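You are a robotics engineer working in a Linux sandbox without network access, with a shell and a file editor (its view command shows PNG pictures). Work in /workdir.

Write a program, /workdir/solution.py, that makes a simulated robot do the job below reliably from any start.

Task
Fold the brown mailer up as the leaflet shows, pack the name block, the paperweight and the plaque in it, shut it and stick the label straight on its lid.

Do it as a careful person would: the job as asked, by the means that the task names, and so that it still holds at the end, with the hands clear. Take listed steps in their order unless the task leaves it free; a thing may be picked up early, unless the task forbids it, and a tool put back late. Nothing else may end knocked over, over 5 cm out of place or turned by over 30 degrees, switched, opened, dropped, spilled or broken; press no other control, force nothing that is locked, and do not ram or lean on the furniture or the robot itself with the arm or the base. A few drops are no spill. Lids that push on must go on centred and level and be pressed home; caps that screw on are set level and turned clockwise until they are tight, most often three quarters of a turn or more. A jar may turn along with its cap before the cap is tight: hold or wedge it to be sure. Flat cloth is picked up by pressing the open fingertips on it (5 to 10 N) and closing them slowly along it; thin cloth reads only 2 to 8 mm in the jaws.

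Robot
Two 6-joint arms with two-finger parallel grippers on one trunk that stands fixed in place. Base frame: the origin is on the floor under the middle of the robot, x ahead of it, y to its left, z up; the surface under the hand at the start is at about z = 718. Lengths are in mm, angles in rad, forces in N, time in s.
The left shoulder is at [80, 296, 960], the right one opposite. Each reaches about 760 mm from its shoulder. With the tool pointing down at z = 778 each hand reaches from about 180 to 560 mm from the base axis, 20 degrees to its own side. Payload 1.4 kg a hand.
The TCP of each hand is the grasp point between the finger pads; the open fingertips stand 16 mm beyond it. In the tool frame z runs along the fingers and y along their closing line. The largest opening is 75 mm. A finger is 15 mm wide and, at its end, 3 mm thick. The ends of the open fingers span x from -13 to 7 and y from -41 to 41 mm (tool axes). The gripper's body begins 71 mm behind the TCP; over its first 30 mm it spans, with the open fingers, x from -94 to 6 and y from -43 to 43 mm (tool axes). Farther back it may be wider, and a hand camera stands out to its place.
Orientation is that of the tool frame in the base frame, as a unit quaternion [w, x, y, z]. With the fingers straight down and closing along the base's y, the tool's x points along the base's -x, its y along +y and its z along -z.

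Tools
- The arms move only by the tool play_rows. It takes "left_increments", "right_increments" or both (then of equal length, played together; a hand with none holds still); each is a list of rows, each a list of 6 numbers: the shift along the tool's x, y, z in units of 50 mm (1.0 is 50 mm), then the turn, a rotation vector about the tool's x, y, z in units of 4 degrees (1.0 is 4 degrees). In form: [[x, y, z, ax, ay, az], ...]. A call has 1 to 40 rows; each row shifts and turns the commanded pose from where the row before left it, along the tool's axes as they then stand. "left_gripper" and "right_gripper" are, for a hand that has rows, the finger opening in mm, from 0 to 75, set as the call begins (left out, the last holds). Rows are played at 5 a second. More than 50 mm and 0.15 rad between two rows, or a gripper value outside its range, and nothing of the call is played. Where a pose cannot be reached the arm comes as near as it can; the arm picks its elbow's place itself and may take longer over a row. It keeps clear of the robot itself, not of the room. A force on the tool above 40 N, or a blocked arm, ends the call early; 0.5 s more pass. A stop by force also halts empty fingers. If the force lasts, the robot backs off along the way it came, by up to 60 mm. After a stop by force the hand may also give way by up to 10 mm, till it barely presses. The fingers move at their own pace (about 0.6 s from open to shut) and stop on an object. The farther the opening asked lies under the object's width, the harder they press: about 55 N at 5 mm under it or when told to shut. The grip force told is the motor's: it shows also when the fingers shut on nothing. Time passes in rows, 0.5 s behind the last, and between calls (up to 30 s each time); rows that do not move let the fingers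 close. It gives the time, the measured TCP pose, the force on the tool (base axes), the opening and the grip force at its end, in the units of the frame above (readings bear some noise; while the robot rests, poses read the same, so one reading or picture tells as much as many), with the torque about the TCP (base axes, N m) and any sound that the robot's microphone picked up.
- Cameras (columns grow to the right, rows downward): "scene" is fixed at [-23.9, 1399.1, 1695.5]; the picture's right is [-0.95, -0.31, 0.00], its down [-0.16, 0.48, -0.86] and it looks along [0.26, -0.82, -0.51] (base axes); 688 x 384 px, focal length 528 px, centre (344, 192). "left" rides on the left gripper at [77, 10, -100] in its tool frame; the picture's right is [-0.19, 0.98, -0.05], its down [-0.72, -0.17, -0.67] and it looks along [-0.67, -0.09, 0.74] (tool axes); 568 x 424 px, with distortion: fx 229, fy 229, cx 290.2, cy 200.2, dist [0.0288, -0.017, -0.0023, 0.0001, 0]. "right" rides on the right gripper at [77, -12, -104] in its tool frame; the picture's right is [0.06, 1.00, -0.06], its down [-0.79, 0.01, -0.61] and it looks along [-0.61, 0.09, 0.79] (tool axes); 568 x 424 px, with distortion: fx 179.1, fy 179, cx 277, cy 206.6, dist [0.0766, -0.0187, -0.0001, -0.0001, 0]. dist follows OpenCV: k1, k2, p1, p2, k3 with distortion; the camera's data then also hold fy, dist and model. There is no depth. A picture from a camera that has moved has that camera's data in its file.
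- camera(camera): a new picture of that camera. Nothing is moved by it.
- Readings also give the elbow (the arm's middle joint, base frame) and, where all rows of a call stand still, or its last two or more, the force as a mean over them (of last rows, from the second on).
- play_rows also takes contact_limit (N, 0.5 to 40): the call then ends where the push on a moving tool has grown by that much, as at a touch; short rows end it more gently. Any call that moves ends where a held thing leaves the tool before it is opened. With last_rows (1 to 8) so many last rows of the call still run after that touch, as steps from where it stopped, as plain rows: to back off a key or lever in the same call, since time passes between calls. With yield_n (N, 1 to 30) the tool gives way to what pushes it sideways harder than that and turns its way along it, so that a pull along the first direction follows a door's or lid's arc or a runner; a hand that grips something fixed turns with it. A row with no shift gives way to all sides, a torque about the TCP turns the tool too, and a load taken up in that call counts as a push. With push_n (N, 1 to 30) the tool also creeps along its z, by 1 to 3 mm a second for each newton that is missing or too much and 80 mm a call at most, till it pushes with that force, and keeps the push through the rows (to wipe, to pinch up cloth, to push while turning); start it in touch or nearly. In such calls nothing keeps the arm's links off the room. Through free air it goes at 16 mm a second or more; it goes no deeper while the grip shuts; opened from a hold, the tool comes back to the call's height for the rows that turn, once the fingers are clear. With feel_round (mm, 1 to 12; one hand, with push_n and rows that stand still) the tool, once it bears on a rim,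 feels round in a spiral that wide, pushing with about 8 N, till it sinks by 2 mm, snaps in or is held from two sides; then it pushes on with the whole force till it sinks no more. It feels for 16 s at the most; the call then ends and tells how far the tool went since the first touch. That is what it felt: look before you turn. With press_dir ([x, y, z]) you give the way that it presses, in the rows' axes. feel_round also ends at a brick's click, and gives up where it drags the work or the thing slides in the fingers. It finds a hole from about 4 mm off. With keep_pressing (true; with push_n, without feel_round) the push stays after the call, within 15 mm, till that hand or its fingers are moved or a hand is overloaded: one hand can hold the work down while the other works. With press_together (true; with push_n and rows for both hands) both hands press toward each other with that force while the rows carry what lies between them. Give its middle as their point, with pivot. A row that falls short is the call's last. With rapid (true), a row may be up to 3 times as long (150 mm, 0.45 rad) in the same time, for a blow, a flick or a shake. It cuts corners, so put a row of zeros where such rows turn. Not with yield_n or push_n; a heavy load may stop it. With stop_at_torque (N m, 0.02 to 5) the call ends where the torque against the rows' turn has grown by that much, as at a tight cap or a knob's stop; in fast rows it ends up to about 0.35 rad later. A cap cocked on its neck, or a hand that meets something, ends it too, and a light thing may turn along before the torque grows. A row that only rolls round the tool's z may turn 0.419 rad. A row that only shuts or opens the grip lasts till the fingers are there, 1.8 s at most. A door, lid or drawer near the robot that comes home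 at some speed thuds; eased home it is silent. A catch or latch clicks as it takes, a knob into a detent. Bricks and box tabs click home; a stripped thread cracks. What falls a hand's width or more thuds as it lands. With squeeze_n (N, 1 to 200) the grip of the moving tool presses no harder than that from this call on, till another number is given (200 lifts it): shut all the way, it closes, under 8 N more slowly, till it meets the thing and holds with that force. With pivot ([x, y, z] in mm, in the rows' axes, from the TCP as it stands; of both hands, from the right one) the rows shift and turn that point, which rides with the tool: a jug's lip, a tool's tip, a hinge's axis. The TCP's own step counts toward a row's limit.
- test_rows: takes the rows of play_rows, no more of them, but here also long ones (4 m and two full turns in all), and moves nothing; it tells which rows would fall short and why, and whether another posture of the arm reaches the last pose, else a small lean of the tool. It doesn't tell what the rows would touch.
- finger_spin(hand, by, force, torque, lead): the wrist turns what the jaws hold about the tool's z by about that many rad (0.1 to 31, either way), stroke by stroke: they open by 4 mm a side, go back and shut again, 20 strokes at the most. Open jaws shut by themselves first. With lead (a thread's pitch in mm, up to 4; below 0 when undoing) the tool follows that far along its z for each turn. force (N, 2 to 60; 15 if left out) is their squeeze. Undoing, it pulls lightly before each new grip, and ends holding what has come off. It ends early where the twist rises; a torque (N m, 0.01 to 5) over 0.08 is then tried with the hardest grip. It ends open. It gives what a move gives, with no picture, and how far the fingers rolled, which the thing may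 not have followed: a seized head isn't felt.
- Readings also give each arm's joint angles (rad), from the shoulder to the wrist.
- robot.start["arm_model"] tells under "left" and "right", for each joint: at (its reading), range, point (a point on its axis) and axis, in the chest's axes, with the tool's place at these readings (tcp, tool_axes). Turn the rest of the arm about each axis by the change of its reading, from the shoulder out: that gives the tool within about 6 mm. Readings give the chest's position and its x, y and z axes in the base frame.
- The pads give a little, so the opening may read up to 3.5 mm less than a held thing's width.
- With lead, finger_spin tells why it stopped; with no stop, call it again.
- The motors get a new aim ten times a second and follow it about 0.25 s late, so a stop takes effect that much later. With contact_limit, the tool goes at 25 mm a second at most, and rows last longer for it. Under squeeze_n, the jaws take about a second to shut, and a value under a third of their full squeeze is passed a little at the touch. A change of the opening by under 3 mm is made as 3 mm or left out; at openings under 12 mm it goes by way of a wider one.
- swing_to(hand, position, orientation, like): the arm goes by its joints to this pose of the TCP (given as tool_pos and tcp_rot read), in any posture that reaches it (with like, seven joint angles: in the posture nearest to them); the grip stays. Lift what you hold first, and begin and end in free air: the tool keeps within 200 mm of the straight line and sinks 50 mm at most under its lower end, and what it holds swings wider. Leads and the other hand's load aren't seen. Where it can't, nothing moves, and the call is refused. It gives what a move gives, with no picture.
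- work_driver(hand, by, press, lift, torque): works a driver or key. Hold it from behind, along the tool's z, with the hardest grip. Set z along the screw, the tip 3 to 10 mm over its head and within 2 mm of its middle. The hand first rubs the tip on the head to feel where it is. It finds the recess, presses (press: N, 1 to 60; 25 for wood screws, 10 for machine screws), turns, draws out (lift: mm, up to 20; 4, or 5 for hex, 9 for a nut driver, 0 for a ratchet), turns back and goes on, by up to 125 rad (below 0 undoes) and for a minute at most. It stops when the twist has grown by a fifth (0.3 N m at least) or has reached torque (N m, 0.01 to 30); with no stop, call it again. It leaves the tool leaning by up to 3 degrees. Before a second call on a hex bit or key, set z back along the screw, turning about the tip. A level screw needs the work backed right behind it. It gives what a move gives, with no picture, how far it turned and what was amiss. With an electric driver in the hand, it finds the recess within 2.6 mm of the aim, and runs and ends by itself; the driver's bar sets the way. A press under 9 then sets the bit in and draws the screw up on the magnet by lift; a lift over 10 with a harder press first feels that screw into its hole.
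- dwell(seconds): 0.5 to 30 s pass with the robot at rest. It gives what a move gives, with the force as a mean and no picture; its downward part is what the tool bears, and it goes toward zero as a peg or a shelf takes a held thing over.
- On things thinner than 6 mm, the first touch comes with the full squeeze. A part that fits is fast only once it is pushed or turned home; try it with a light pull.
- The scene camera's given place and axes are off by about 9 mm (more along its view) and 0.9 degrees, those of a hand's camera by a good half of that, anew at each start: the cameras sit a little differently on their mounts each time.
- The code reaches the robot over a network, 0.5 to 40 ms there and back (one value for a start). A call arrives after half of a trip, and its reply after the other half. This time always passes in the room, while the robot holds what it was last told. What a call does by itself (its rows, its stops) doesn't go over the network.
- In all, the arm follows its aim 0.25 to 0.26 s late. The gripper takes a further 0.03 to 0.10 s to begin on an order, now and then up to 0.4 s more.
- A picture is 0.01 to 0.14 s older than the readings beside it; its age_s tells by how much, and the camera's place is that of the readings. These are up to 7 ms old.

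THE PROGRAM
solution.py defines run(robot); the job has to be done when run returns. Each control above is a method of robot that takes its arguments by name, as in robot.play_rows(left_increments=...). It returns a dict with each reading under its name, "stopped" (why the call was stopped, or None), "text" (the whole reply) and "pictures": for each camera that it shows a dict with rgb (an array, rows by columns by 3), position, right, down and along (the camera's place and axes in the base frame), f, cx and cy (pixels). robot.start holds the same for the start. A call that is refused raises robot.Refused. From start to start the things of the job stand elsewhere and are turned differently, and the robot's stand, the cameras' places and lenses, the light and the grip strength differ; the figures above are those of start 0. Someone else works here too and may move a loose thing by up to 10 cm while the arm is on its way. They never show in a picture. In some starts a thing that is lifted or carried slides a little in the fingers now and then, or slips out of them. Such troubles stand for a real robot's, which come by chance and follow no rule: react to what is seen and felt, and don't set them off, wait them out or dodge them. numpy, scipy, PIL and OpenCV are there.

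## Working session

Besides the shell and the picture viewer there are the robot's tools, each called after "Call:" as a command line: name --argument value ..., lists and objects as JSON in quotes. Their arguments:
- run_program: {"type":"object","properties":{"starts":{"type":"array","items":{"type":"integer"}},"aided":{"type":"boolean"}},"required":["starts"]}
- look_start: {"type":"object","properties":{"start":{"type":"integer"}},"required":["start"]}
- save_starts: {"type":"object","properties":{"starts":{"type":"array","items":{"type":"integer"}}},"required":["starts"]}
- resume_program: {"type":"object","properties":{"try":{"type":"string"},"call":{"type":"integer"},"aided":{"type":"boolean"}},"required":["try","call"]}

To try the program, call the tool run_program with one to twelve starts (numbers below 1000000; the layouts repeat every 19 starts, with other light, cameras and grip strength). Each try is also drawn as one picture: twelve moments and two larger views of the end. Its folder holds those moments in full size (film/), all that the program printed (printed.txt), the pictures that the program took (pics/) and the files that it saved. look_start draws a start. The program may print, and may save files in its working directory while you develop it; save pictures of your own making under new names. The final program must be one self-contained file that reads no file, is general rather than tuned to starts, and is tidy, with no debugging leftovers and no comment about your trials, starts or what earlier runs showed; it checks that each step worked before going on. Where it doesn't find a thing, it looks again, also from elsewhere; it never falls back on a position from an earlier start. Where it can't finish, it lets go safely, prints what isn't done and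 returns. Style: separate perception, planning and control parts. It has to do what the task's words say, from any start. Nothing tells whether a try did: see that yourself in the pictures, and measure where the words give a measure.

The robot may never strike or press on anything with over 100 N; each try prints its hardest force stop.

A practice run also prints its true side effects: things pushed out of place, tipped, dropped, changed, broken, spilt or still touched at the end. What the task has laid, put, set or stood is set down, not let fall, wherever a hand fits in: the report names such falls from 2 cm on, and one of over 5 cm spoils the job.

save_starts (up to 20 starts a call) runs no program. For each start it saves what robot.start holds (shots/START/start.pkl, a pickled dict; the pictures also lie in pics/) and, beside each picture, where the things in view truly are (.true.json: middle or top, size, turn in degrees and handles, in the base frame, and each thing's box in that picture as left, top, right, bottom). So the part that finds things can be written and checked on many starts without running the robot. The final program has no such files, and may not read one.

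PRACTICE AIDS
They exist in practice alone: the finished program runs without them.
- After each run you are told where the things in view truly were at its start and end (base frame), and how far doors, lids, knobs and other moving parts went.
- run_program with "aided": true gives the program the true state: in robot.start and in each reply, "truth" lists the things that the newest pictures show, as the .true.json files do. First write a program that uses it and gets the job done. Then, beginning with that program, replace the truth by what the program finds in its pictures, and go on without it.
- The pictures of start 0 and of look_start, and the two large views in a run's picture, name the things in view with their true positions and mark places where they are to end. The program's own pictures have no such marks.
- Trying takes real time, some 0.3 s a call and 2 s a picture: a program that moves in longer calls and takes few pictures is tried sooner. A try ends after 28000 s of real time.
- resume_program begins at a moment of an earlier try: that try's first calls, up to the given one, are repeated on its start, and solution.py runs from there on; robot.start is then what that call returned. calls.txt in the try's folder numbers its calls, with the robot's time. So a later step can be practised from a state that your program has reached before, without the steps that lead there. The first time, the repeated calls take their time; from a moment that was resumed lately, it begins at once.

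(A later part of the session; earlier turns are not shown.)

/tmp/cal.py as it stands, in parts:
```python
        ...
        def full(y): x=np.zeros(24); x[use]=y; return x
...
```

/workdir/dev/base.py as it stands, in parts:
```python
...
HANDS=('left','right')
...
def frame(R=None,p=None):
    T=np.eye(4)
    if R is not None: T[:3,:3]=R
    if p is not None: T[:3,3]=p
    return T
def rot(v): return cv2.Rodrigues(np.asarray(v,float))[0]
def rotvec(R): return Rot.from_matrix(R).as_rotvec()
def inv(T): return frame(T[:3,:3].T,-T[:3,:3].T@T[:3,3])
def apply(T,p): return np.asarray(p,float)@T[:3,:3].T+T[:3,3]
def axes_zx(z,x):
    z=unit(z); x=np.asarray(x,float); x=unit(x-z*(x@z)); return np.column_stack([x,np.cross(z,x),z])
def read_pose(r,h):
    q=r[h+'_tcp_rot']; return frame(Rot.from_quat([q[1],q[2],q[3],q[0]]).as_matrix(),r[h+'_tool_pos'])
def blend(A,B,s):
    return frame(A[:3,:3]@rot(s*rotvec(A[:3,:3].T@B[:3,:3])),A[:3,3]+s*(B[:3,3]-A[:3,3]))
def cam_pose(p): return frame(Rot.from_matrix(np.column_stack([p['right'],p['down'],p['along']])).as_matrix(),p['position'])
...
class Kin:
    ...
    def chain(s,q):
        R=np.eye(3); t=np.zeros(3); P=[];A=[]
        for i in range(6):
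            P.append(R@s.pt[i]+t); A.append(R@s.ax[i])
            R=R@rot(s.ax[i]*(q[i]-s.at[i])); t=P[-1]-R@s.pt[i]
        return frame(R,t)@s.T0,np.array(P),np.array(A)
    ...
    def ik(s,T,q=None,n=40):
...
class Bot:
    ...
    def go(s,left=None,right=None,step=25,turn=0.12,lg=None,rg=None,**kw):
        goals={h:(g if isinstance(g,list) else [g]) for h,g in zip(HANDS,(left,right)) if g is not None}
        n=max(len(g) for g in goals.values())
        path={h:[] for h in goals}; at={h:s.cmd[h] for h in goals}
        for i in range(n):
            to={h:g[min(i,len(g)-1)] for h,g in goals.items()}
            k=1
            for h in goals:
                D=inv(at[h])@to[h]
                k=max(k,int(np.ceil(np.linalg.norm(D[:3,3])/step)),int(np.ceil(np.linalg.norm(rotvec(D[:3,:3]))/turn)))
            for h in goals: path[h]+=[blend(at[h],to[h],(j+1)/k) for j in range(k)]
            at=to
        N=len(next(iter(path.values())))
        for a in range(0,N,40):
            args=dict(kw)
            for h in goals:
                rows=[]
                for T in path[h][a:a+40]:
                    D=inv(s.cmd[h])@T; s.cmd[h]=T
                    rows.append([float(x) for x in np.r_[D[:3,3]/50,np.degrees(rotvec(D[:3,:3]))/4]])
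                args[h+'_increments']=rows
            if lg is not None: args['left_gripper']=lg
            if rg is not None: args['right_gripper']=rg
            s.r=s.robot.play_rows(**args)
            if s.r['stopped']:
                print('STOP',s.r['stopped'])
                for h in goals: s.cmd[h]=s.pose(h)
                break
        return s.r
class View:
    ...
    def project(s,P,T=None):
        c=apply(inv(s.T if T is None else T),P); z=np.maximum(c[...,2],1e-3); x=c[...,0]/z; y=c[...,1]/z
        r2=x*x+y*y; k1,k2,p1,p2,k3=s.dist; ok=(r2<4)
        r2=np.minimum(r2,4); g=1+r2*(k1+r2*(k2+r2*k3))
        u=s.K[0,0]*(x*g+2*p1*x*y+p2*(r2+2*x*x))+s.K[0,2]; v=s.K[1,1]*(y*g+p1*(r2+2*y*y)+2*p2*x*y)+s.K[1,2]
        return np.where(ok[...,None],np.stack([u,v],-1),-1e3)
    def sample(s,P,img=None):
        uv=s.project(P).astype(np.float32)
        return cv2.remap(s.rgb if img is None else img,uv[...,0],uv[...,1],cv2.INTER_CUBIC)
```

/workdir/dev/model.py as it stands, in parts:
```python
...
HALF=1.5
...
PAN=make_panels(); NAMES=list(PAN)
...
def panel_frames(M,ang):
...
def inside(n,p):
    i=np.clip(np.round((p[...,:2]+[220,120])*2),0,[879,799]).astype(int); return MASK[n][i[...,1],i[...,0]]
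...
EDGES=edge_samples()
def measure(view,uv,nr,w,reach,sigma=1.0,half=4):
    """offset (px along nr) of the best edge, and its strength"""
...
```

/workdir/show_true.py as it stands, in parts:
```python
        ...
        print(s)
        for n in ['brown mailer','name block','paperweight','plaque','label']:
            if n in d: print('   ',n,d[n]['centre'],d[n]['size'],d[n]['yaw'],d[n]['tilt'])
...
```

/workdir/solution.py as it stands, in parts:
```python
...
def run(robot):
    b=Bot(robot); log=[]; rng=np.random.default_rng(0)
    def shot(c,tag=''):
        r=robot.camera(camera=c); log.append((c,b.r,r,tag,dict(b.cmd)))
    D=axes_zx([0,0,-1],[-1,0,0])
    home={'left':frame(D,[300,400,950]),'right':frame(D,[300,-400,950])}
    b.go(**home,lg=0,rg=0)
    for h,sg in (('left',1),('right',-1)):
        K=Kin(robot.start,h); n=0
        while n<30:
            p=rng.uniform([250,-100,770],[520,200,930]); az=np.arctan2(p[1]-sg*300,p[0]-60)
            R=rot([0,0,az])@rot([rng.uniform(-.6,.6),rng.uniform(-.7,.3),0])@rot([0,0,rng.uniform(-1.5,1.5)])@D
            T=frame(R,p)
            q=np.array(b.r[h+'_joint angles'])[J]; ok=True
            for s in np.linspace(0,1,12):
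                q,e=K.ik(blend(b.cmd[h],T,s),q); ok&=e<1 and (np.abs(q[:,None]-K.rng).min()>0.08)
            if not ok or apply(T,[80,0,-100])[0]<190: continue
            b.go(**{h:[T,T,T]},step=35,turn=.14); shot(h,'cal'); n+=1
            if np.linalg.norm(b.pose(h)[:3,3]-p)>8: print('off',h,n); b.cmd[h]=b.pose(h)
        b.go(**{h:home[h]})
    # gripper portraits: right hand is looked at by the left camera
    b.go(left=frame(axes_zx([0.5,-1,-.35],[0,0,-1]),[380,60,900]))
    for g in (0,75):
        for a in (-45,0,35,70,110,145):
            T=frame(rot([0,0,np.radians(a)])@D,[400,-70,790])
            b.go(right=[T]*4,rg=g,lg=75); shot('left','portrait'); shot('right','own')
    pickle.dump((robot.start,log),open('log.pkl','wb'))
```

View /workdir/v/a.png

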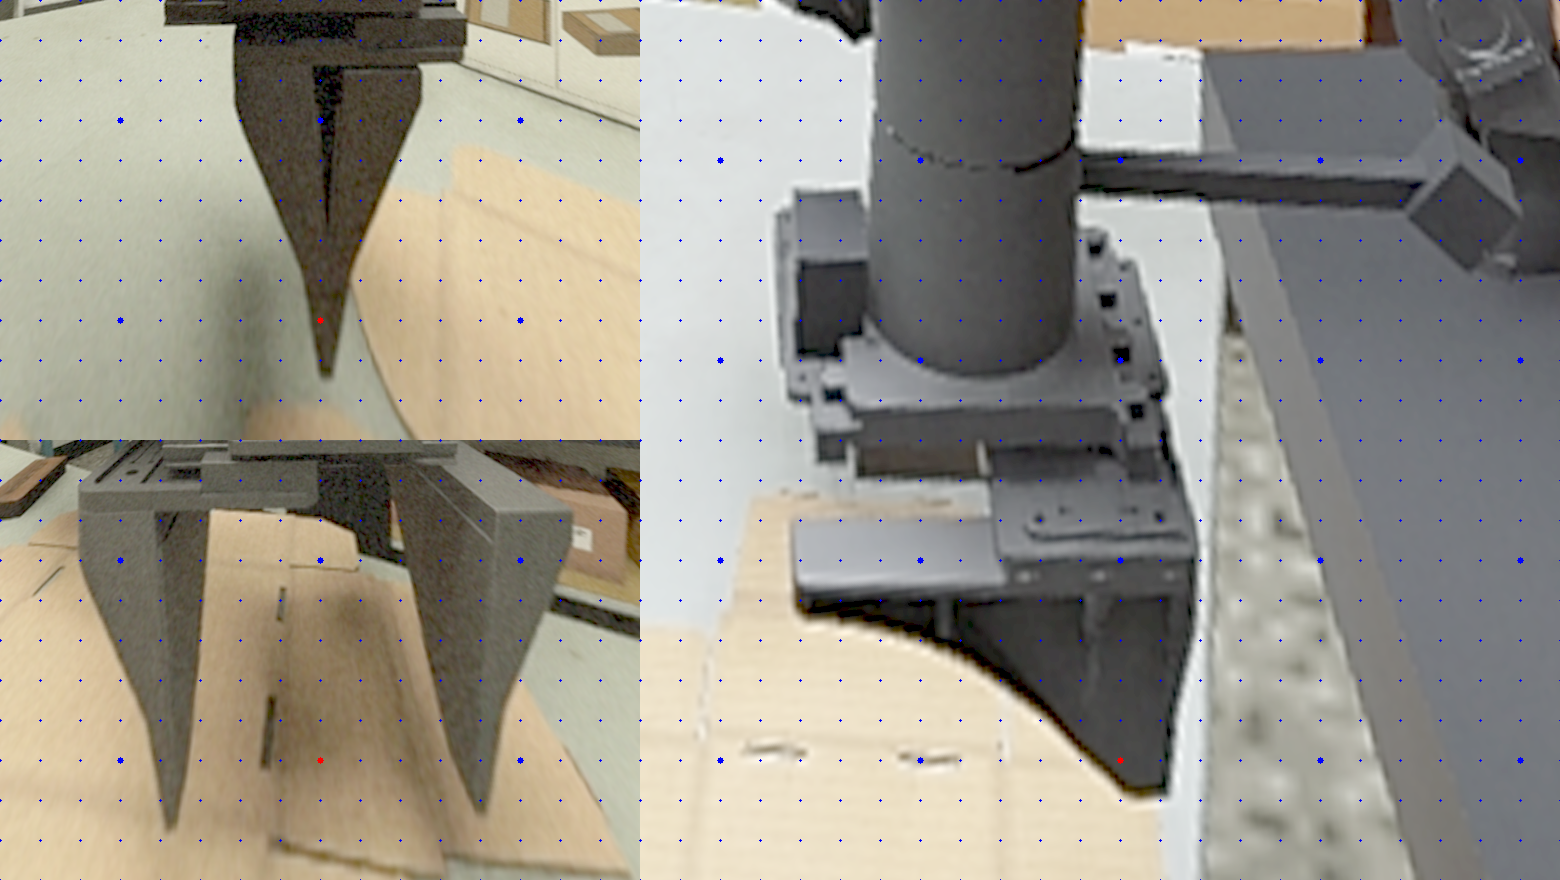

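```bash
cd /workdir; cat >> dev/model.py <<'E'
def find_tip(view,gap,side):
    """view.T in the tool frame; returns the tip's pixel"""
    Y,Z=np.meshgrid(np.arange(-22,22,.25)+side*(gap/2+1),np.arange(-12,36,.25))
    P=np.dstack([0*Y+5,Y,Z]); g=cv2.GaussianBlur(view.sample(P).astype(np.float32).mean(-1),(0,0),1)
    dark=np.percentile(g[:40],5); back=cv2.morphologyEx(cv2.GaussianBlur(g,(0,0),3),cv2.MORPH_CLOSE,np.ones((1,101)))
    if np.percentile(back[60:],10)<dark+45: return None
    n,lab=cv2.connectedComponents((g<(dark+back)/2).astype(np.uint8))
    if not lab[20].any(): return None
    m=lab==np.bincount(lab[20][lab[20]>0]).argmax(); rows=np.where(m.sum(1)>=3)[0]; k=rows.max()
    if k>len(g)-8 or not 8<m[k-12].sum()<36: return None
    ks=np.arange(k-20,k-3); c=[Y[0][m[i]].mean() for i in ks]
    return view.project(np.array([5,np.polyval(np.polyfit(ks,c,1),k),Z[k,0]]))
E
cat > /tmp/t.py <<'E'
import sys,pickle,os; sys.path[:0]=['/workdir','/workdir/dev']
from model import *
from scipy.optimize import least_squares
D=[]
for s in range(38):
    d=pickle.load(open(f'shots/{s}/start.pkl','rb'))
    for h in HANDS:
        v=View(d['pictures'][h]); v.T=inv(read_pose(d,h))@v.T; g=d[h+'_finger_gap']
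        t=[find_tip(v,g,k) for k in (-1,1)]
        if t[0] is None or t[1] is None: print('miss',s,h); continue
        D.append((v,g,np.array(t)))
for dy in (0,.5,1,1.5):
    X=[]
    for v,g,t in D:
        f=lambda x:(v.project(x[:3]+np.array([[0,-g/2-dy,0],[0,g/2+dy,0]])@rot(v.T[:3,2]*x[3]/57.3).T)-t).ravel()
        X.append(least_squares(f,[5,0,15,0]).x)
    print(dy,np.median(X,0),np.mean(X,0),np.std(X,0))
E
python3 /tmp/t.py
```

```text
miss 2 right
miss 3 left
miss 5 left
miss 17 left
miss 21 right
0 [10.6 -0.1  9.5 -0. ] [10.9  0.1 10.  -0.1] [4.5 4.2 6.6 0.5]
0.5 [ 9.6 -0.1 11.  -0. ] [ 9.9  0.1 11.5 -0.1] [4.5 4.3 6.7 0.5]
1 [ 8.7 -0.  12.5 -0. ] [ 8.9  0.1 13.  -0.1] [4.6 4.3 6.8 0.5]
1.5 [ 7.7 -0.1 14.  -0. ] [ 8.   0.1 14.5 -0.1] [4.6 4.4 6.8 0.5]
```

```bash
cd /workdir; cat > dev/est.py <<'E'
from model import *
DEG=np.pi/180
HINGES=NAMES[1:]
def chain_of(n):
    return [] if PAN[n][0] is None else [n]+chain_of(PAN[n][0])
UNDER=np.array([[h in chain_of(n) for h in HINGES] for n in NAMES])
# per arm: 6 joint offsets, 4 sag, 3 base shift, 3 base turn, 3 mount shift, 3 mount turn
ARM_MEAN=np.r_[np.zeros(6),.03,.15,.4,.6,np.zeros(12)]
ARM_SD=np.r_[.7,1,1,1.7,1.7,1.7,.05,.1,.2,.3,5,5,5,.8,1,.5,4.5,4.5,5.5,.6,.6,.6]
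ARM={'left':slice(0,22),'right':slice(22,44)}
BOX=slice(44,50); ANG=slice(50,66); JIT=slice(66,72); NX=72
JIT_SD=np.r_[.35,.35,.35,.12,.12,.12]
TIP=np.array([6.5,1.7,15.5])
class Est:
    def __init__(s,start):
        s.kin={h:Kin(start,h) for h in HANDS}
        s.mount={h:inv(read_pose(start,h))@cam_pose(start['pictures'][h]) for h in HANDS}
        s.x=np.zeros(NX); sd=np.full(NX,1e-3)
        for h in HANDS: s.x[ARM[h]]=ARM_MEAN; sd[ARM[h]]=ARM_SD
        s.P=np.diag(sd**2)
    def forget(s,idx,val,sd):
        idx=np.arange(NX)[idx]
        if val is not None: s.x[idx]=val
        s.P[idx,:]=0; s.P[:,idx]=0; s.P[idx,idx]=np.square(sd)
    def loosen(s,xy=5,yaw=3):
        s.P[BOX,BOX]+=np.diag(np.square([xy,xy,0,0,0,yaw]))
    def box(s,x=None):
        b=(s.x if x is None else x)[BOX]; return frame(rot(np.r_[b[3:5],0]*DEG)@rot([0,0,b[5]*DEG]),b[:3])
    def angles(s,x=None): return dict(zip(HINGES,(s.x if x is None else x)[ANG]))
    def twists(s,h,q):
        F,P,A=s.kin[h].chain(q); tcp=F[:3,3]
        pts=np.array([(P[1]+P[2])/2,(P[2]+P[3])/2,P[4],P[5],apply(F,[-44,0,-110])]); w=9.8e-3*np.array([1.3,1,.4,.35,.7])
        g=np.array([np.cross(w[j-1:]@(pts[j-1:]-P[j]),[0,0,-1])@A[j] for j in range(1,5)])
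        Jm=np.c_[np.cross(A,tcp-P),A]*DEG; I=np.eye(3)
        return np.vstack([Jm,Jm[1:5]*g[:,None],np.c_[I,0*I],np.c_[np.cross(I,tcp-P[0]),I]*DEG])
    def tool(s,h,r,x=None):
        T=read_pose(r,h); e=(s.x if x is None else x)[ARM[h]][:16]@s.twists(h,np.array(r[h+'_joint angles'])[J])
        return frame(rot(e[3:])@T[:3,:3],T[:3,3]+e[:3])
    def to_reading(s,h,T,q):
        U=T
        for _ in range(2):
            q,err=s.kin[h].ik(U,q); e=s.x[ARM[h]][:16]@s.twists(h,q)
            U=frame(rot(-e[3:])@T[:3,:3],T[:3,3]-e[:3])
        return U,q,err
    def cam_mount(s,h,x=None):
        m=(s.x if x is None else x)[ARM[h]][16:]; C=s.mount[h]
        return frame(rot(m[3:]*DEG)@C[:3,:3],C[:3,3]+m[:3])
    def camera(s,h,r,x=None):
        x=s.x if x is None else x; T=s.tool(h,r,x); j=x[JIT]
        return frame(rot(j[3:]*DEG)@T[:3,:3],T[:3,3]+j[:3])@s.cam_mount(h,x)
    def see_tips(s,h,r,pic):
        v=View(pic,s.cam_mount(h)); g=r[h+'_finger_gap']; n=0
        for k in (-1,1):
            v.T=s.cam_mount(h); uv=find_tip(v,g,k)
            if uv is None: continue
            p=np.array([TIP[0],k*(g/2+TIP[1]),TIP[2]]); x=s.x.copy()
            for _ in range(3):
                f=lambda x:v.project(p,s.cam_mount(h,x))
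                H=np.zeros((2,NX))
                for i in range(ARM[h].start+16,ARM[h].stop): H[:,i]=(f(x+.1*np.eye(NX)[i])-f(x))/.1
                S=H@s.P@H.T+.5**2*np.eye(2); G=s.P@H.T@np.linalg.inv(S); e=uv-f(x)+H@(x-s.x)
                x=s.x+G@e
            if e@np.linalg.solve(S,e)<20: s.x=x; s.P=s.P-G@H@s.P; n+=1
        return n
    def edge_points(s,x,E,face):
        F=panel_frames(s.box(x),s.angles(x)); Fs=np.array([F[n] for n in NAMES])[E[:,0].astype(int)]
        P=np.einsum('nij,nj->ni',Fs[:,:3],np.c_[E[:,1:3],face*HALF,np.ones(len(E))])
        return F,P,np.einsum('nij,nj->ni',Fs[:,:3,:2],E[:,3:5]),Fs[:,:3,2]
    def jacobian(s,h,r,x,F,P,k,g):
        T=s.tool(h,r,x); tcp=T[:3,3]; c=s.camera(h,r,x)[:3,3]
        H=np.zeros((len(P),NX)); tw=-np.c_[g,np.cross(P-tcp,g)]
        H[:,ARM[h]]=np.c_[tw@s.twists(h,np.array(r[h+'_joint angles'])[J]).T,-g@T[:3,:3],-np.cross(P-c,g)@T[:3,:3]*DEG]
        H[:,JIT]=tw*[1,1,1,DEG,DEG,DEG]
        H[:,BOX]=np.c_[g,np.cross(P-x[BOX][:3],g)*DEG]
        for i,n in enumerate(HINGES):
            _,c,d,_=PAN[n]
            H[:,ANG.start+i]=UNDER[k,i]*(np.cross(P-apply(F[n],[c[0],c[1],0]),g)@(F[n][:3,:3]@[d[1],-d[0],0]))*DEG
        return H
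    def see_box(s,h,r,pic,reaches=(20,12,6,3,3),least=25):
        s.forget(JIT,0,JIT_SD); x=s.x.copy(); v=View(pic); hh,wd=v.rgb.shape[:2]; Pi=np.linalg.inv(s.P)
        E0=EDGES[EDGES[:,5]==0]
        for reach in reaches:
            v.T=s.camera(h,r,x); c=v.T[:3,3]
            F,P,N,Z=s.edge_points(x,E0,np.zeros(len(E0))); face=np.sign(((c-P)*Z).sum(1)); Z=Z*face[:,None]; P=P+HALF*Z
            uv=v.project(P); vis=(uv[:,0]>6)&(uv[:,0]<wd-7)&(uv[:,1]>6)&(uv[:,1]<hh-7)
            for d in (4,7):
                for n in NAMES:
                    I=inv(F[n]); a=apply(I,c); b=apply(I,P+d*N)-a; t=-a[2]/(b[:,2]+1e-9)
                    vis&=~((t>0)&inside(n,a+b*t[:,None])&(E0[:,0]!=NAMES.index(n)))
            if vis.sum()<least: return 0
            E,P,N,Z,uv,face=E0[vis],P[vis],N[vis],Z[vis],uv[vis],face[vis]
            t=v.project(P+np.cross(Z,N))-uv; t/=np.linalg.norm(t,axis=1)[:,None]; nr=np.c_[t[:,1],-t[:,0]]
            nr*=np.sign(((v.project(P+N)-uv)*nr).sum(1))[:,None]
            w=np.maximum(((v.project(P-2*HALF*Z)-uv)*nr).sum(1),0)
            off,q=measure(v,uv,nr,w,reach); ok=q>3
            if ok.sum()<least: return 0
            tgt=(uv+nr*off[:,None])[ok]; E,nr,face=E[ok],nr[ok],face[ok]
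            for it in range(6):
                v.T=s.camera(h,r,x); F,P,_,_=s.edge_points(x,E,face); uv=v.project(P)
                e=((uv-tgt)*nr).sum(1); g=np.stack([((v.project(P+.1*a)-uv)*nr).sum(1)/.1 for a in np.eye(3)],1)
                H=s.jacobian(h,r,x,F,P,E[:,0].astype(int),g)
                wt=1/(1+(e/max(.7,reach*.5*.7**it))**2)**2/.6**2
                A=Pi+H.T@(wt[:,None]*H)
                x=x-np.linalg.solve(A,H.T@(wt*e)+Pi@(x-s.x))
        n=int((abs(e)<1).sum()); s.last=(tgt,e)
        if n<least or n<.6*len(e): return 0
        s.x=x; s.P=np.linalg.inv(A)
        return n
def draw(e,h,r,pic,k=2):
    v=View(pic,e.camera(h,r)); im=cv2.resize(v.rgb,None,fx=k,fy=k,interpolation=cv2.INTER_CUBIC)
    F=panel_frames(e.box(),e.angles())
    for n in NAMES:
        o=np.array(PAN[n][3],float); o=np.concatenate([np.linspace(a,b,max(2,int(np.linalg.norm(b-a)/4))) for a,b in zip(o,np.roll(o,-1,0))])
        for p in v.project(apply(F[n],np.c_[o,0*o[:,0]])): cv2.circle(im,tuple(np.round((p+.5)*k-.5).astype(int).tolist()),1,(0,0,255),-1)
    return im
E
cat > /tmp/e.py <<'E'
import sys,pickle,os,time; sys.path[:0]=['/workdir','/workdir/dev']
from est import *
from scipy.optimize import least_squares
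start,log=pickle.load(open('runs/005_start0/log.pkl','rb'))
for tips in (0,1):
    e=Est(start); e.forget(BOX,[348,55,719.3,0,0,-104.4],[.3,.3,.3,.01,.01,.2])
    for h in HANDS:
        if tips: e.see_tips(h,start,start['pictures'][h])
        e.see_box(h,start,start['pictures'][h]); o=[]
        for c,r,p,tag,cmd in log:
            if c!=h or tag!='cal': continue
            T=e.tool(h,r); t=time.time(); n=e.see_box(h,r,p['pictures'][h]); d=e.tool(h,r)[:3,3]+e.x[JIT][:3]-T[:3,3]; o.append('%d:%.1f'%(n,np.linalg.norm(d)))
        print(h,' '.join(o),time.time()-t); print(e.x[ARM[h]].round(2).tolist())
        v=View(start['pictures'][h],e.cam_mount(h)); g=74.9; t=np.array([find_tip(v,g,k) for k in (-1,1)])
        for dy in (.5,1.7):
            f=lambda x:(v.project(x[:3]+np.array([[0,-g/2-dy,0],[0,g/2+dy,0]])@rot(v.T[:3,2]*x[3]/57.3).T)-t).ravel()
            print(dy,least_squares(f,[5,0,15,0]).x)
E
python3 /tmp/e.py
```

```text
left 150:4.5 98:7.2 163:2.2 94:3.7 82:1.0 56:0.7 97:0.5 151:1.3 101:0.7 104:1.1 143:0.4 77:0.5 57:0.4 118:0.4 103:0.4 106:0.3 80:0.8 127:1.0 59:0.6 120:0.5 103:0.6 54:0.9 102:0.6 153:1.2 54:0.1 140:0.9 69:0.4 51:0.4 62:0.7 115:1.2 0.16177892684936523
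[-0.18, -0.39, 0.5, -1.14, -1.33, -0.52, 0.05, 0.12, 0.44, 0.94, 0.76, 1.19, -1.82, 0.07, -0.85, 0.09, -3.7, -2.92, -2.18, 0.14, 0.13, 0.09]
0.5 [ 7.1  0.1 11.5 -0.2]
1.7 [ 4.9 -0.1 15.1 -0.2]
right 90:3.4 123:5.1 88:0.9 100:2.6 102:0.3 140:1.0 91:0.6 125:0.6 94:2.3 120:1.7 138:0.7 167:0.6 120:1.4 180:0.4 112:0.9 146:0.3 124:0.8 42:1.0 106:0.8 120:0.3 133:0.2 138:0.8 99:0.9 158:1.5 129:1.1 142:0.9 151:1.0 128:0.6 90:0.7 161:0.6 0.20552396774291992
[0.13, 1.23, -0.69, -2.29, 0.49, 0.82, 0.02, 0.17, 0.4, 0.87, -8.63, -0.3, -1.76, 0.35, -1.69, 0.06, -1.4, -3.43, -3.95, -0.06, -0.3, -0.38]
0.5 [ 7.   0.2 11.6  0.1]
1.7 [ 4.8  0.6 15.5  0.1]
left 150:3.1 98:4.0 163:1.0 95:1.2 83:0.4 56:1.2 96:0.8 151:1.6 101:1.0 104:0.8 145:0.4 77:0.5 57:0.3 119:0.5 103:0.6 106:0.3 82:0.4 128:1.0 59:0.7 120:0.4 104:0.4 54:1.0 102:0.7 153:1.3 54:0.3 138:1.0 68:0.4 51:0.4 61:0.8 115:1.3 0.162139892578125
[-0.19, -0.12, 0.36, -1.24, -1.31, -0.43, 0.04, 0.12, 0.53, 1.18, 0.17, 1.28, -0.03, 0.07, -0.85, 0.1, -3.32, -2.74, -1.06, 0.14, 0.1, 0.17]
0.5 [ 7.4  0.2 12.7 -0.1]
1.7 [ 5.2 -0.  16.3 -0.1]
right 90:1.1 123:1.9 88:1.3 100:1.9 102:0.2 139:1.1 91:1.1 125:0.6 94:2.2 123:1.8 137:0.5 167:0.5 120:1.7 180:0.3 112:0.8 145:0.2 125:0.7 44:1.1 106:0.8 120:0.3 133:0.2 138:0.7 100:0.7 158:1.5 129:1.0 142:0.9 151:1.0 128:0.4 90:0.7 162:0.5 0.20358824729919434
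[0.14, 1.36, -0.74, -2.36, 0.51, 1.1, 0.01, 0.18, 0.46, 1.08, -8.71, -0.51, -0.63, 0.36, -1.68, 0.07, -1.23, -4.05, -3.19, -0.07, -0.32, -0.65]
0.5 [ 7.3 -0.1 12.2 -0.1]
1.7 [ 5.   0.4 16.  -0.1]
```

```bash
cd /workdir; sed -i 's/TIP=np.array(\[6.5,1.7,15.5\])/TIP=np.array([5.1,1.7,15.7])/' dev/est.py; cat > dev/ctl.py <<'E'
import pickle,os
from est import *
SHORT={'front wall':'front','back wall':'back','lid':'lid','tuck flap':'tuck'}
for a,b in (('left','L'),('right','R')):
    for u,w in {'front ear':'fear','back ear':'bear','lid wing':'wing','outer wall':'outer','wall top':'top','inner wall':'inner'}.items(): SHORT[a+' '+u]=w+b
END=np.array([1,0,16.])
def hand(p,z,x,at=END):
    R=axes_zx(z,x); return frame(R,np.asarray(p,float)-R@np.asarray(at,float))
class Ctl:
    def __init__(s,robot):
        s.robot=robot; s.r=robot.start; s.e=Est(robot.start); s.n=0; s.truth={}; s.pics=[]
        s.cmd={h:read_pose(s.r,h) for h in HANDS}; s.note(s.r); s.want={h:None for h in HANDS}
    def __getstate__(s): return {k:v for k,v in s.__dict__.items() if k not in('robot','pics')}
    @staticmethod
    def load(robot,path):
        s=pickle.load(open('/workdir/runs/'+path+'.pkl','rb')); s.robot=robot; s.pics=[]; return s
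    def mark(s,name): pickle.dump(s,open(name+'.pkl','wb')); print('MARK',name,s.n)
    def note(s,r):
        if 'truth' in r: s.truth={SHORT.get(t['name'][13:],t['name']):t for t in r['truth']}
    def call(s,name,**kw):
        s.n+=1; r=getattr(s.robot,name)(**kw); s.note(r)
        if 'clock' in r: s.r=r
        for l in r['text'].split('\n'):
            if not l.startswith(('clock','left_','right_','chest','taken','left joints','right joints')): print('   >',s.n,l[:230])
        return r
    def q(s,h): return np.array(s.r[h+'_joint angles'])[J]
    def pose(s,h): return s.e.tool(h,s.r)
    def aim(s,h):
        T=read_pose(s.r,h); U=s.pose(h); C=s.cmd[h]
        return frame(U[:3,:3]@T[:3,:3].T@C[:3,:3],C[:3,3]+U[:3,3]-T[:3,3])
    def shot(s,h):
        p=s.call('camera',camera=h)['pictures'][h]
        os.makedirs('obs',exist_ok=True); pickle.dump((h,s.r,p,s.e,s.truth),open('obs/%03d_%s.pkl'%(s.n,h),'wb'))
        return p
    def look(s,h,**kw): return s.e.see_box(h,s.r,s.shot(h),**kw)
    def go(s,left=None,right=None,step=25,turn=0.13,lg=None,rg=None,hold=0,**kw):
        goals={h:(g if isinstance(g,list) else [g]) for h,g in zip(HANDS,(left,right)) if g is not None}
        for h,g in zip(HANDS,(lg,rg)):
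            if g is not None and h not in goals: goals[h]=[s.aim(h)]
        n=max(len(g) for g in goals.values())
        path={h:[] for h in goals}; at={h:s.aim(h) for h in goals}
        for i in range(n+hold):
            to={h:g[min(i,len(g)-1)] for h,g in goals.items()}; k=1
            for h in goals:
                D=inv(at[h])@to[h]
                k=max(k,int(np.ceil(np.linalg.norm(D[:3,3])/step)),int(np.ceil(np.linalg.norm(rotvec(D[:3,:3]))/turn)))
            for h in goals: path[h]+=[blend(at[h],to[h],(j+1)/k) for j in range(k)]
            at=to
        for h in goals:
            q=s.q(h); worst=0
            for i,T in enumerate(path[h]):
                path[h][i],q,err=s.e.to_reading(h,T,q)
                if err>worst: worst,qw=err,q
            if worst>2: print('   UNREACHABLE',h,round(worst,1),np.round(qw,2).tolist())
        N=len(next(iter(path.values())))
        for a in range(0,N,40):
            args=dict(kw)
            for h in goals:
                rows=[]
                for T in path[h][a:a+40]:
                    D=inv(s.cmd[h])@T; s.cmd[h]=T
                    rows.append([float(x) for x in np.r_[D[:3,3]/50,np.degrees(rotvec(D[:3,:3]))/4]])
                args[h+'_increments']=rows
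            if lg is not None: args['left_gripper']=lg
            if rg is not None: args['right_gripper']=rg
            r=s.call('play_rows',**args)
            if r['stopped'] or 'short' in r['text']:
                for h in goals: s.cmd[h]=read_pose(r,h)
                return False
        return True
    def true_box(s):
        m=s.truth['brown mailer']; return frame(rot([0,0,m['yaw']*DEG]),m['centre'])
    def say(s,tag,hs=HANDS,M=None):
        M=s.e.box() if M is None else M; I=inv(M); o=f'{s.n} {tag}:'
        for h in ([hs] if isinstance(hs,str) else hs):
            p=apply(I@s.pose(h),END); o+=f" {h[0]}{p} d{apply(I@s.aim(h),END)-p} F{(I[:3,:3]@s.r[h+'_ft_force']).round(0)} g{s.r[h+'_finger_gap']:.0f}"
        m=s.truth.get('brown mailer')
        if m: o+=f" box{apply(I,m['centre']).round(0)} {m['yaw']:.0f} t{m['tilt']}"
        o+=' '+' '.join(f"{k}={t['now']:.0f}" for k,t in s.truth.items() if abs(t.get('now',0))>=1)
        print(' '.join(o.replace('. ',' ').replace('.]',']').split()).replace('[ ','[').replace(' ]',']'))
DOWN=axes_zx([0,0,-1],[-1,0,0])
def calibrate_aided(c):
    st=c.robot.start; m=c.truth['brown mailer']; e=c.e
    e.forget(BOX,m['centre']+[0,0,m['yaw']],[.5,.5,.3,.01,.01,.3])
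    for h in HANDS: print(e.see_tips(h,st,st['pictures'][h]),e.see_box(h,st,st['pictures'][h]))
    M=e.box(); ctr=M[:3,3]
    for dx,dy,dz,tx,ty,rz in [(0,130,130,0,0,.6),(60,140,90,-.5,-.2,-.5),(40,110,100,-.3,-.6,.2),(-20,150,70,-.6,.1,0),(100,120,70,-.2,-.2,-.9)]:
        g={h:frame(rot([k*tx,ty,0])@rot([0,0,k*rz])@DOWN,ctr+[dx,k*dy,dz]) for h,k in zip(HANDS,(1,-1))}
        c.go(**g,hold=1); print([c.look(h) for h in HANDS])
E
cat > solution.py <<'E'
import sys; sys.path.insert(0,'/workdir/dev')
from ctl import *
def run(robot):
    c=Ctl(robot); calibrate_aided(c); M=c.e.box(); c.mark('cal')
    R=lambda p:M@hand(p,[-.3,0.2,-1],[0.3,-1,0])
    L=lambda p:M@hand(p,[.7,0,-1],[0,-1,0])
    c.go(left=L([-215,0,30]),right=R([0,0,20]),lg=0,rg=0); c.say('a')
    for z in (5,2,0,-2,-5,-10,-15):
        c.go(right=R([0,0,z]),step=5); c.say('r%d'%z,'right')
    for z in (5,1,-1,-3):
        c.go(left=L([-212,0,z]),step=5); c.say('l%d'%z,'left')
    c.shot('left')
    for x in (-205,-202,-199,-196):
        c.go(left=L([x,0,-2]),step=5); c.say('x%d'%x,'left')
    c.shot('left')
    for x,z in ((-196,2),(-196,6),(-194,12),(-190,20),(-180,35),(-160,50)):
        c.go(left=L([x,0,z]),step=5); c.say('z%d'%z,'left')
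    c.shot('left');c.shot('scene');c.mark('a')
E
```

```text
(no output)
```

Call:
run_program --starts '[0]' --aided true

```text
start 0: the program ran to its end; ended at 34 s after 41 calls; force stops 0; side effects: prize box is still touched; picture: runs/006_start0/film.png
truly, at the start (base frame, mm): brown mailer middle [348.0, 55.0, 719.0], turned -104.0 degrees; name block middle [280.0, 279.0, 727.0], turned -32.0 degrees; brown mailer inside top [352.0, 54.0, 721.0], turned -104.0 degrees; paperweight middle [506.0, 215.0, 726.0], turned 172.0 degrees; plaque middle [595.0, 267.0, 726.0], turned -151.0 degrees; label middle [557.0, -175.0, 793.0], turned -118.0 degrees; brown mailer left front ear middle [298.0, 179.0, 719.0], turned to -0.0 degrees (shut 90.0, open 0.0); brown mailer left inner wall middle [392.0, 226.0, 719.0], turned to 0.0 degrees (shut 90.0, open 0.0); brown mailer left wall top middle [385.0, 197.0, 719.0], turned to 0.0 degrees (shut 90.0, open 0.0); brown mailer left outer wall middle [377.0, 167.0, 719.0], turned to -0.0 degrees (shut 90.0, open 0.0); brown mailer right front ear middle [244.0, -30.0, 719.0], turned to -0.0 degrees (shut 90.0, open 0.0); brown mailer right outer wall middle [319.0, -58.0, 719.0], turned to -0.0 degrees (shut 90.0, open 0.0); brown mailer right wall top middle [312.0, -88.0, 719.0], turned to 0.0 degrees (shut 90.0, open 0.0); brown mailer right inner wall middle [304.0, -117.0, 719.0], turned to 0.0 degrees (shut 90.0, open 0.0); brown mailer front wall middle [270.0, 75.0, 719.0], turned to 0.0 degrees (shut 90.0, open 0.0); brown mailer right back ear middle [398.0, -70.0, 719.0], turned to 0.0 degrees (shut 90.0, open 0.0)
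truly, at the end (base frame, mm): brown mailer middle [348.0, 55.0, 719.0], turned -104.0 degrees; name block middle [280.0, 279.0, 727.0], turned -32.0 degrees; brown mailer inside top [352.0, 54.0, 721.0], turned -104.0 degrees; paperweight middle [506.0, 215.0, 726.0], turned 172.0 degrees; plaque middle [595.0, 267.0, 726.0], turned -151.0 degrees; label middle [557.0, -175.0, 793.0], turned -118.0 degrees; brown mailer left inner wall middle [392.0, 227.0, 719.0], turned to 0.0 degrees (shut 90.0, open 0.0); brown mailer left wall top middle [385.0, 197.0, 719.0], turned to -0.0 degrees (shut 90.0, open 0.0); brown mailer front wall middle [270.0, 75.0, 719.0], turned to 0.0 degrees (shut 90.0, open 0.0); brown mailer left outer wall middle [377.0, 167.0, 719.0], turned to 0.0 degrees (shut 90.0, open 0.0); brown mailer back wall middle [427.0, 35.0, 719.0], turned to 0.0 degrees (shut 90.0, open 0.0); brown mailer right outer wall middle [319.0, -57.0, 719.0], turned to 0.0 degrees (shut 90.0, open 0.0); brown mailer left front ear middle [298.0, 180.0, 719.0], turned to 0.0 degrees (shut 90.0, open 0.0); brown mailer left back ear middle [452.0, 140.0, 719.0], turned to 0.0 degrees (shut 90.0, open 0.0); brown mailer right front ear middle [244.0, -30.0, 719.0], turned to 0.0 degrees (shut 90.0, open 0.0); brown mailer right back ear middle [398.0, -70.0, 719.0], turned to 0.0 degrees (shut 90.0, open 0.0)
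truly, parts that move: brown mailer left front ear turns from 90 (shut) to 0 (open) degrees: -0 at the start, -0 to -0 on the way, 0 at the end; brown mailer left inner wall turns from 90 (shut) to 0 (open) degrees: 0 at the start, 0 to 0 on the way, 0 at the end; brown mailer left wall top turns from 90 (shut) to 0 (open) degrees: 0 at the start, 0 to 0 on the way, -0 at the end; brown mailer left outer wall turns from 90 (shut) to 0 (open) degrees: -0 at the start, -0 to -0 on the way, 0 at the end; brown mailer right front ear turns from 90 (shut) to 0 (open) degrees: -0 at the start, -0 to -0 on the way, 0 at the end; brown mailer right outer wall turns from 90 (shut) to 0 (open) degrees: -0 at the start, -0 to -0 on the way, 0 at the end; brown mailer right wall top turns from 90 (shut) to 0 (open) degrees: 0 at the start, 0 to 0 on the way, -0 at the end; brown mailer right inner wall turns from 90 (shut) to 0 (open) degrees: 0 at the start, 0 to 0 on the way, 0 at the end
2 180
2 177
[102, 134]
[133, 145]
[117, 133]
[162, 129]
[133, 122]
MARK cal 15
16 a: l[-218.6 1.3 30] d[3.6 -1.4 -0] F[2 -4 1] g0 r[0.2 1.6 21.2] d[-0.2 -1.6 -1.2] F[-1 1 0] g0 box[0 -0 0] -104 t0
17 r5: r[0.6 -1.6 6] d[-0.6 1.6 -1.1] F[-0 1 1] g0 box[0 -0 0] -104 t0
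18 r2: r[0.8 -1.8 3] d[-0.8 1.8 -1] F[1 -0 2] g0 box[0 -0 0] -104 t0
19 r0: r[0.7 -1.4 2.5] d[-0.7 1.3 -2.6] F[4 -3 5] g0 box[0 -0 0] -104 t0
20 r-2: r[1.1 -1.4 2] d[-1.1 1.3 -4.1] F[5 -2 8] g0 box[0 -0 0] -104 t0
21 r-5: r[1.2 -1.9 1] d[-1.2 1.8 -6.1] F[4 -1 15] g0 box[0 -0 0] -104 t0
22 r-10: r[1.3 -2.2 -0] d[-1.4 2.1 -10.1] F[10 -2 25] g0 box[0 -0 0] -104 t0
23 r-15: r[2.4 -3 -2.5] d[-2.4 2.8 -12.8] F[10 -2 31] g0 box[0 -0 0] -104 t0
24 l5: l[-214.2 -2.3 5.3] d[2.2 2.3 -0.4] F[1 -3 1] g0 box[0 -0 0] -104 t0
25 l1: l[-214.5 -2 1.4] d[2.6 1.9 -0.4] F[0 -2 2] g0 box[0 -0 0] -104 t0
26 l-1: l[-214.7 -0.9 -0.3] d[2.7 0.9 -0.7] F[0 -2 1] g0 box[0 -0 0] -104 t0
27 l-3: l[-214.5 -1.1 -0.5] d[2.6 1 -2.5] F[-2 2 5] g0 box[0 -0 0] -104 t0
29 x-205: l[-210.3 -1.1 -0.3] d[5.3 1 -1.7] F[-7 3 5] g0 box[0 -0 0] -104 t0
30 x-202: l[-207.8 -1 -0.2] d[5.9 0.9 -1.9] F[-8 1 7] g0 box[0 -0 0] -104 t0
31 x-199: l[-205.8 -0.9 -0.6] d[6.9 0.8 -1.5] F[-8 2 8] g0 box[0 -0 0] -104 t0
32 x-196: l[-202.3 -0.6 -0.6] d[6.4 0.5 -1.4] F[-8 3 6] g0 box[0 -0 0] -104 t0
34 z2: l[-201.8 -1.2 0.2] d[5.8 1.1 1.8] F[-6 3 0] g0 box[0 -0 0] -104 t0
35 z6: l[-201.5 -0.4 1.6] d[5.5 0.4 4.4] F[-2 2 -0] g0 box[0 -0 0] -104 t0
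36 z12: l[-194.8 -1.6 8.6] d[0.8 1.6 3.4] F[-2 3 -2] g0 box[0 -0 0] -104 t0
37 z20: l[-191.3 -2 16.5] d[1.3 2 3.5] F[-1 0 -2] g0 box[0 -0 0] -104 t0
38 z35: l[-182.2 -1.3 32.9] d[2.3 1.3 2] F[-2 3 -1] g0 box[0 -0 0] -104 t0
39 z50: l[-162.1 -1.6 47.6] d[2.2 1.7 2.4] F[-0 1 -2] g0 box[0 -0 0] -104 t0
MARK a 41
```

```bash
cd /workdir; cat > crop.py <<'E'
import sys
from PIL import Image,ImageDraw
# crop.py cols scale x0,y0,x1,y1 files...
c=int(sys.argv[1]);sc=float(sys.argv[2]);b=tuple(map(int,sys.argv[3].split(',')));fs=sys.argv[4:]
w=int((b[2]-b[0])*sc);h=int((b[3]-b[1])*sc)
o=Image.new('RGB',(c*w,-(-len(fs)//c)*h))
for k,f in enumerate(fs):
    i=Image.open(f).convert('RGB').crop(b).resize((w,h),Image.BICUBIC)
    if 'left' in f or 'right' in f: i=i.rotate(180)
    ImageDraw.Draw(i).text((2,2),f.split('/')[-1][:-4],fill=(255,0,0))
    o.paste(i,((k%c)*w,(k//c)*h))
o.save('/workdir/v/a.png')
E
python3 crop.py 3 2 170,40,420,240 runs/006_start0/pics/0[2-4]*left.png
```

```text
(no output)
```

View /workdir/v/a.png

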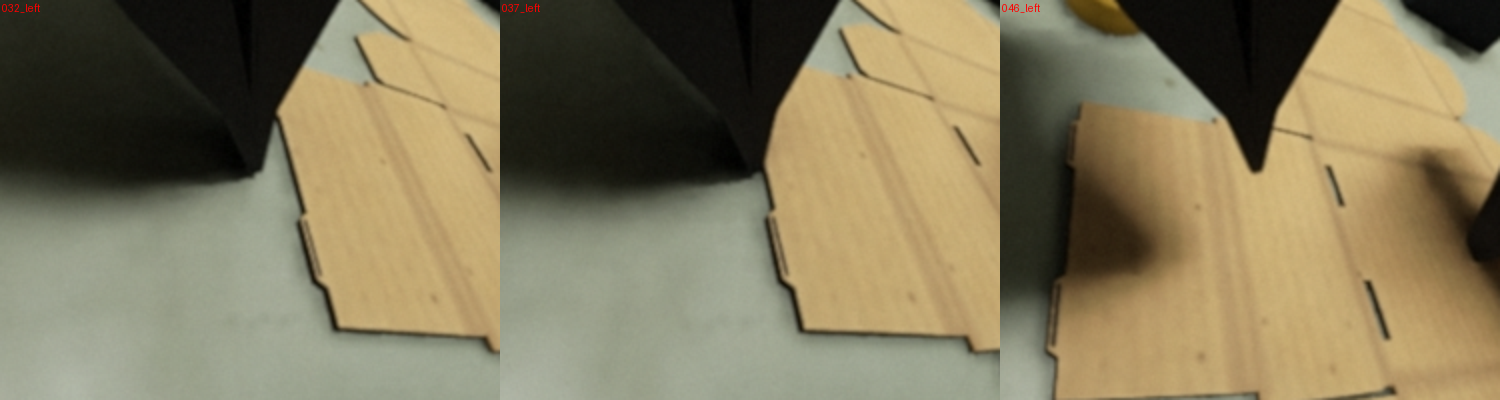

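```bash
cd /workdir; cat > solution.py <<'E'
import sys; sys.path.insert(0,'/workdir/dev')
from ctl import *
def run(robot):
    c=Ctl.load(robot,'006_start0/a'); M=c.e.box()
    R=lambda p:M@hand(p,[-.3,0.2,-1],[0.3,-1,0])
    c.go(right=R([0,0,-6]))
    for name,lean,g in [('A',8,0),('C15',15,75),('C35',35,75),('C60',60,75)]:
        a=lean*DEG; at=[1,g/2+1.5 if g else 0,16]
        L=lambda p:M@hand(p,[np.sin(a),0,-np.cos(a)],[0,-1,0],at)
        c.go(left=[L([-200,0,30]),L([-210,0,10]),L([-210,0,3]),L([-208,0,-1])],lg=g); c.say(name,'left')
        c.go(left=L([-195,0,-1.5]),step=4); c.say('push','left'); c.shot('left')
        for x,z in ((-195,5),(-194,12),(-190,20)):
            c.go(left=L([x,0,z]),step=4); c.say('z%d'%z,'left')
        c.shot('left')
        c.go(left=L([-225,0,20])); c.say('off','left')
E
```

```text
(no output)
```

Call:
resume_program --try "006_start0" --call 41 --aided true

```text
start 0: the program ran to its end; ended at 64 s after 33 calls; force stops 0; side effects: prize box is still touched; picture: runs/007_start0/film.png
truly, at the start (base frame, mm): brown mailer middle [348.0, 55.0, 719.0], turned -104.0 degrees; name block middle [280.0, 279.0, 727.0], turned -32.0 degrees; brown mailer inside top [352.0, 54.0, 721.0], turned -104.0 degrees; paperweight middle [506.0, 215.0, 726.0], turned 172.0 degrees; plaque middle [595.0, 267.0, 726.0], turned -151.0 degrees; label middle [557.0, -175.0, 793.0], turned -118.0 degrees; brown mailer left front ear middle [298.0, 179.0, 719.0], turned to -0.0 degrees (shut 90.0, open 0.0); brown mailer left inner wall middle [392.0, 226.0, 719.0], turned to 0.0 degrees (shut 90.0, open 0.0); brown mailer left wall top middle [385.0, 197.0, 719.0], turned to 0.0 degrees (shut 90.0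, open 0.0); brown mailer left outer wall middle [377.0, 167.0, 719.0], turned to -0.0 degrees (shut 90.0, open 0.0); brown mailer right front ear middle [244.0, -30.0, 719.0], turned to -0.0 degrees (shut 90.0, open 0.0); brown mailer right outer wall middle [319.0, -58.0, 719.0], turned to -0.0 degrees (shut 90.0, open 0.0); brown mailer right wall top middle [312.0, -88.0, 719.0], turned to 0.0 degrees (shut 90.0, open 0.0); brown mailer right inner wall middle [304.0, -117.0, 719.0], turned to 0.0 degrees (shut 90.0, open 0.0); brown mailer front wall middle [270.0, 75.0, 719.0], turned to 0.0 degrees (shut 90.0, open 0.0); brown mailer right back ear middle [398.0, -70.0, 719.0], turned to 0.0 degrees (shut 90.0, open 0.0)
truly, at the end (base frame, mm): brown mailer middle [348.0, 55.0, 719.0], turned -104.0 degrees; name block middle [280.0, 279.0, 727.0], turned -32.0 degrees; brown mailer inside top [352.0, 54.0, 721.0], turned -104.0 degrees; paperweight middle [506.0, 215.0, 726.0], turned 172.0 degrees; plaque middle [595.0, 267.0, 726.0], turned -151.0 degrees; label middle [557.0, -175.0, 793.0], turned -118.0 degrees; brown mailer left inner wall middle [392.0, 227.0, 721.0], turned to 0.8 degrees (shut 90.0, open 0.0); brown mailer front wall middle [270.0, 75.0, 719.0], turned to 0.0 degrees (shut 90.0, open 0.0); brown mailer back wall middle [427.0, 35.0, 719.0], turned to 0.0 degrees (shut 90.0, open 0.0); brown mailer left wall top middle [385.0, 198.0, 720.0], turned to 0.8 degrees (shut 90.0, open 0.0); brown mailer right outer wall middle [319.0, -57.0, 719.0], turned to 0.0 degrees (shut 90.0, open 0.0); brown mailer left outer wall middle [377.0, 168.0, 719.0], turned to 0.3 degrees (shut 90.0, open 0.0); brown mailer right front ear middle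 [244.0, -30.0, 719.0], turned to 0.0 degrees (shut 90.0, open 0.0); brown mailer right back ear middle [398.0, -69.0, 719.0], turned to 0.0 degrees (shut 90.0, open 0.0); brown mailer left front ear middle [298.0, 180.0, 719.0], turned to 0.0 degrees (shut 90.0, open 0.0); brown mailer right wall top middle [312.0, -87.0, 719.0], turned to -0.0 degrees (shut 90.0, open 0.0)
truly, parts that move: brown mailer left front ear turns from 90 (shut) to 0 (open) degrees: -0 at the start, -0 to -0 on the way, 0 at the end; brown mailer left inner wall turns from 90 (shut) to 0 (open) degrees: 0 at the start, 0 to 4 on the way, 0.8 at the end; brown mailer left wall top turns from 90 (shut) to 0 (open) degrees: 0 at the start, 0 to 4.5 on the way, 0.8 at the end; brown mailer left outer wall turns from 90 (shut) to 0 (open) degrees: -0 at the start, -0 to 5.4 on the way, 0.3 at the end; brown mailer right front ear turns from 90 (shut) to 0 (open) degrees: -0 at the start, -0 to -0 on the way, 0 at the end; brown mailer right outer wall turns from 90 (shut) to 0 (open) degrees: -0 at the start, -0 to -0 on the way, 0 at the end; brown mailer right wall top turns from 90 (shut) to 0 (open) degrees: 0 at the start, 0 to 0 on the way, -0 at the end; brown mailer right inner wall turns from 90 (shut) to 0 (open) degrees: 0 at the start, 0 to 0 on the way, 0 at the end
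43 A: l[-208.2 -0.1 -0.1] d[0.2 0.1 -0.9] F[-0 -1 1] g0 box[0 -0 0] -104 t0
44 push: l[-202.3 0.1 -1.1] d[7.3 -0.1 -0.5] F[-4 3 5] g0 box[0 -0 0] -104 t0
46 z5: l[-202.7 -0.5 2.9] d[7.8 0.4 2] F[-2 3 -2] g0 box[0 -0 0] -104 t0 outerL=1
47 z12: l[-201.8 -0.5 9.8] d[7.8 0.4 2.2] F[-3 2 -2] g0 box[0 -0 0] -104 t0 innerL=1 topL=2 outerL=4
48 z20: l[-200.4 -0.5 17.8] d[10.5 0.4 2.1] F[-4 0 -2] g0 box[0 -0 0] -104 t0 innerL=4 topL=4 outerL=5
50 off: l[-226.7 0.3 21.2] d[1.8 -0.4 -1.2] F[2 -4 1] g0 box[0 -0 0] -104 t0
51 C15: l[-171.5 0.1 11] d[1.2 -0.2 -2] F[-0 0 2] g75 box[0 -0 0] -104 t0
52 push: l[-164.2 -1.4 8.1] d[6.9 1.4 0.4] F[-3 -2 1] g75 box[0 -0 0] -104 t0
54 z5: l[-164 -1 12.4] d[6.7 1 2.7] F[-3 3 -1] g75 box[0 -0 0] -104 t0 outerL=2
55 z12: l[-163.7 -1.6 19.2] d[7.4 1.6 2.8] F[-3 1 -2] g75 box[0 -0 0] -104 t0 innerL=2 topL=2 outerL=4
56 z20: l[-162 -1.6 27.1] d[9.7 1.5 3] F[-4 -0 -2] g75 box[0 -0 0] -104 t0 innerL=4 topL=4 outerL=5
58 off: l[-188.3 0.3 30.8] d[1 -0.4 -0.8] F[0 0 0] g75 box[0 -0 0] -104 t0
59 C35: l[-177.5 -0.7 22.9] d[1.4 0.6 -1.5] F[1 -1 1] g75 box[0 -0 0] -104 t0
60 push: l[-170.7 -0.7 20.7] d[7.8 0.6 0.1] F[-7 3 8] g75 box[0 -0 0] -104 t0
62 z5: l[-169.4 -1 22.6] d[6.4 1 4.8] F[-3 3 -2] g75 box[0 -0 0] -104 t0
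63 z12: l[-168.7 -1.3 30.8] d[6.7 1.3 3.6] F[-5 3 -2] g75 box[0 -0 0] -104 t0 innerL=2 topL=2 outerL=4
64 z20: l[-167.4 -1.4 36.2] d[9.4 1.3 6.2] F[-5 2 -1] g75 box[0 -0 0] -104 t0 innerL=3 topL=4 outerL=5
66 off: l[-194.5 0.9 41] d[1.5 -0.9 1.3] F[2 -4 2] g75 box[0 -0 0] -104 t0
67 C60: l[-189.2 0.1 33.9] d[0.7 -0.1 -1.1] F[0 -1 1] g75 box[0 -0 0] -104 t0
68 push: l[-180.8 -1.1 33.5] d[5.4 1.1 -1.2] F[-8 3 2] g75 box[0 -0 0] -104 t0
70 z5: l[-181.2 -1.3 34.3] d[5.7 1.3 4.4] F[-5 3 -1] g75 box[0 -0 0] -104 t0
71 z12: l[-178 -1.9 41.6] d[3.5 1.9 4.2] F[-3 4 -3] g75 box[0 -0 0] -104 t0
72 z20: l[-171.8 -0.9 51.3] d[1.3 0.9 2.4] F[-0 -1 -0] g75 box[0 -0 0] -104 t0
74 off: l[-205.4 2.4 54.8] d[-0.1 -2.4 -0.9] F[2 -5 2] g75 box[0 -0 0] -104 t0
```

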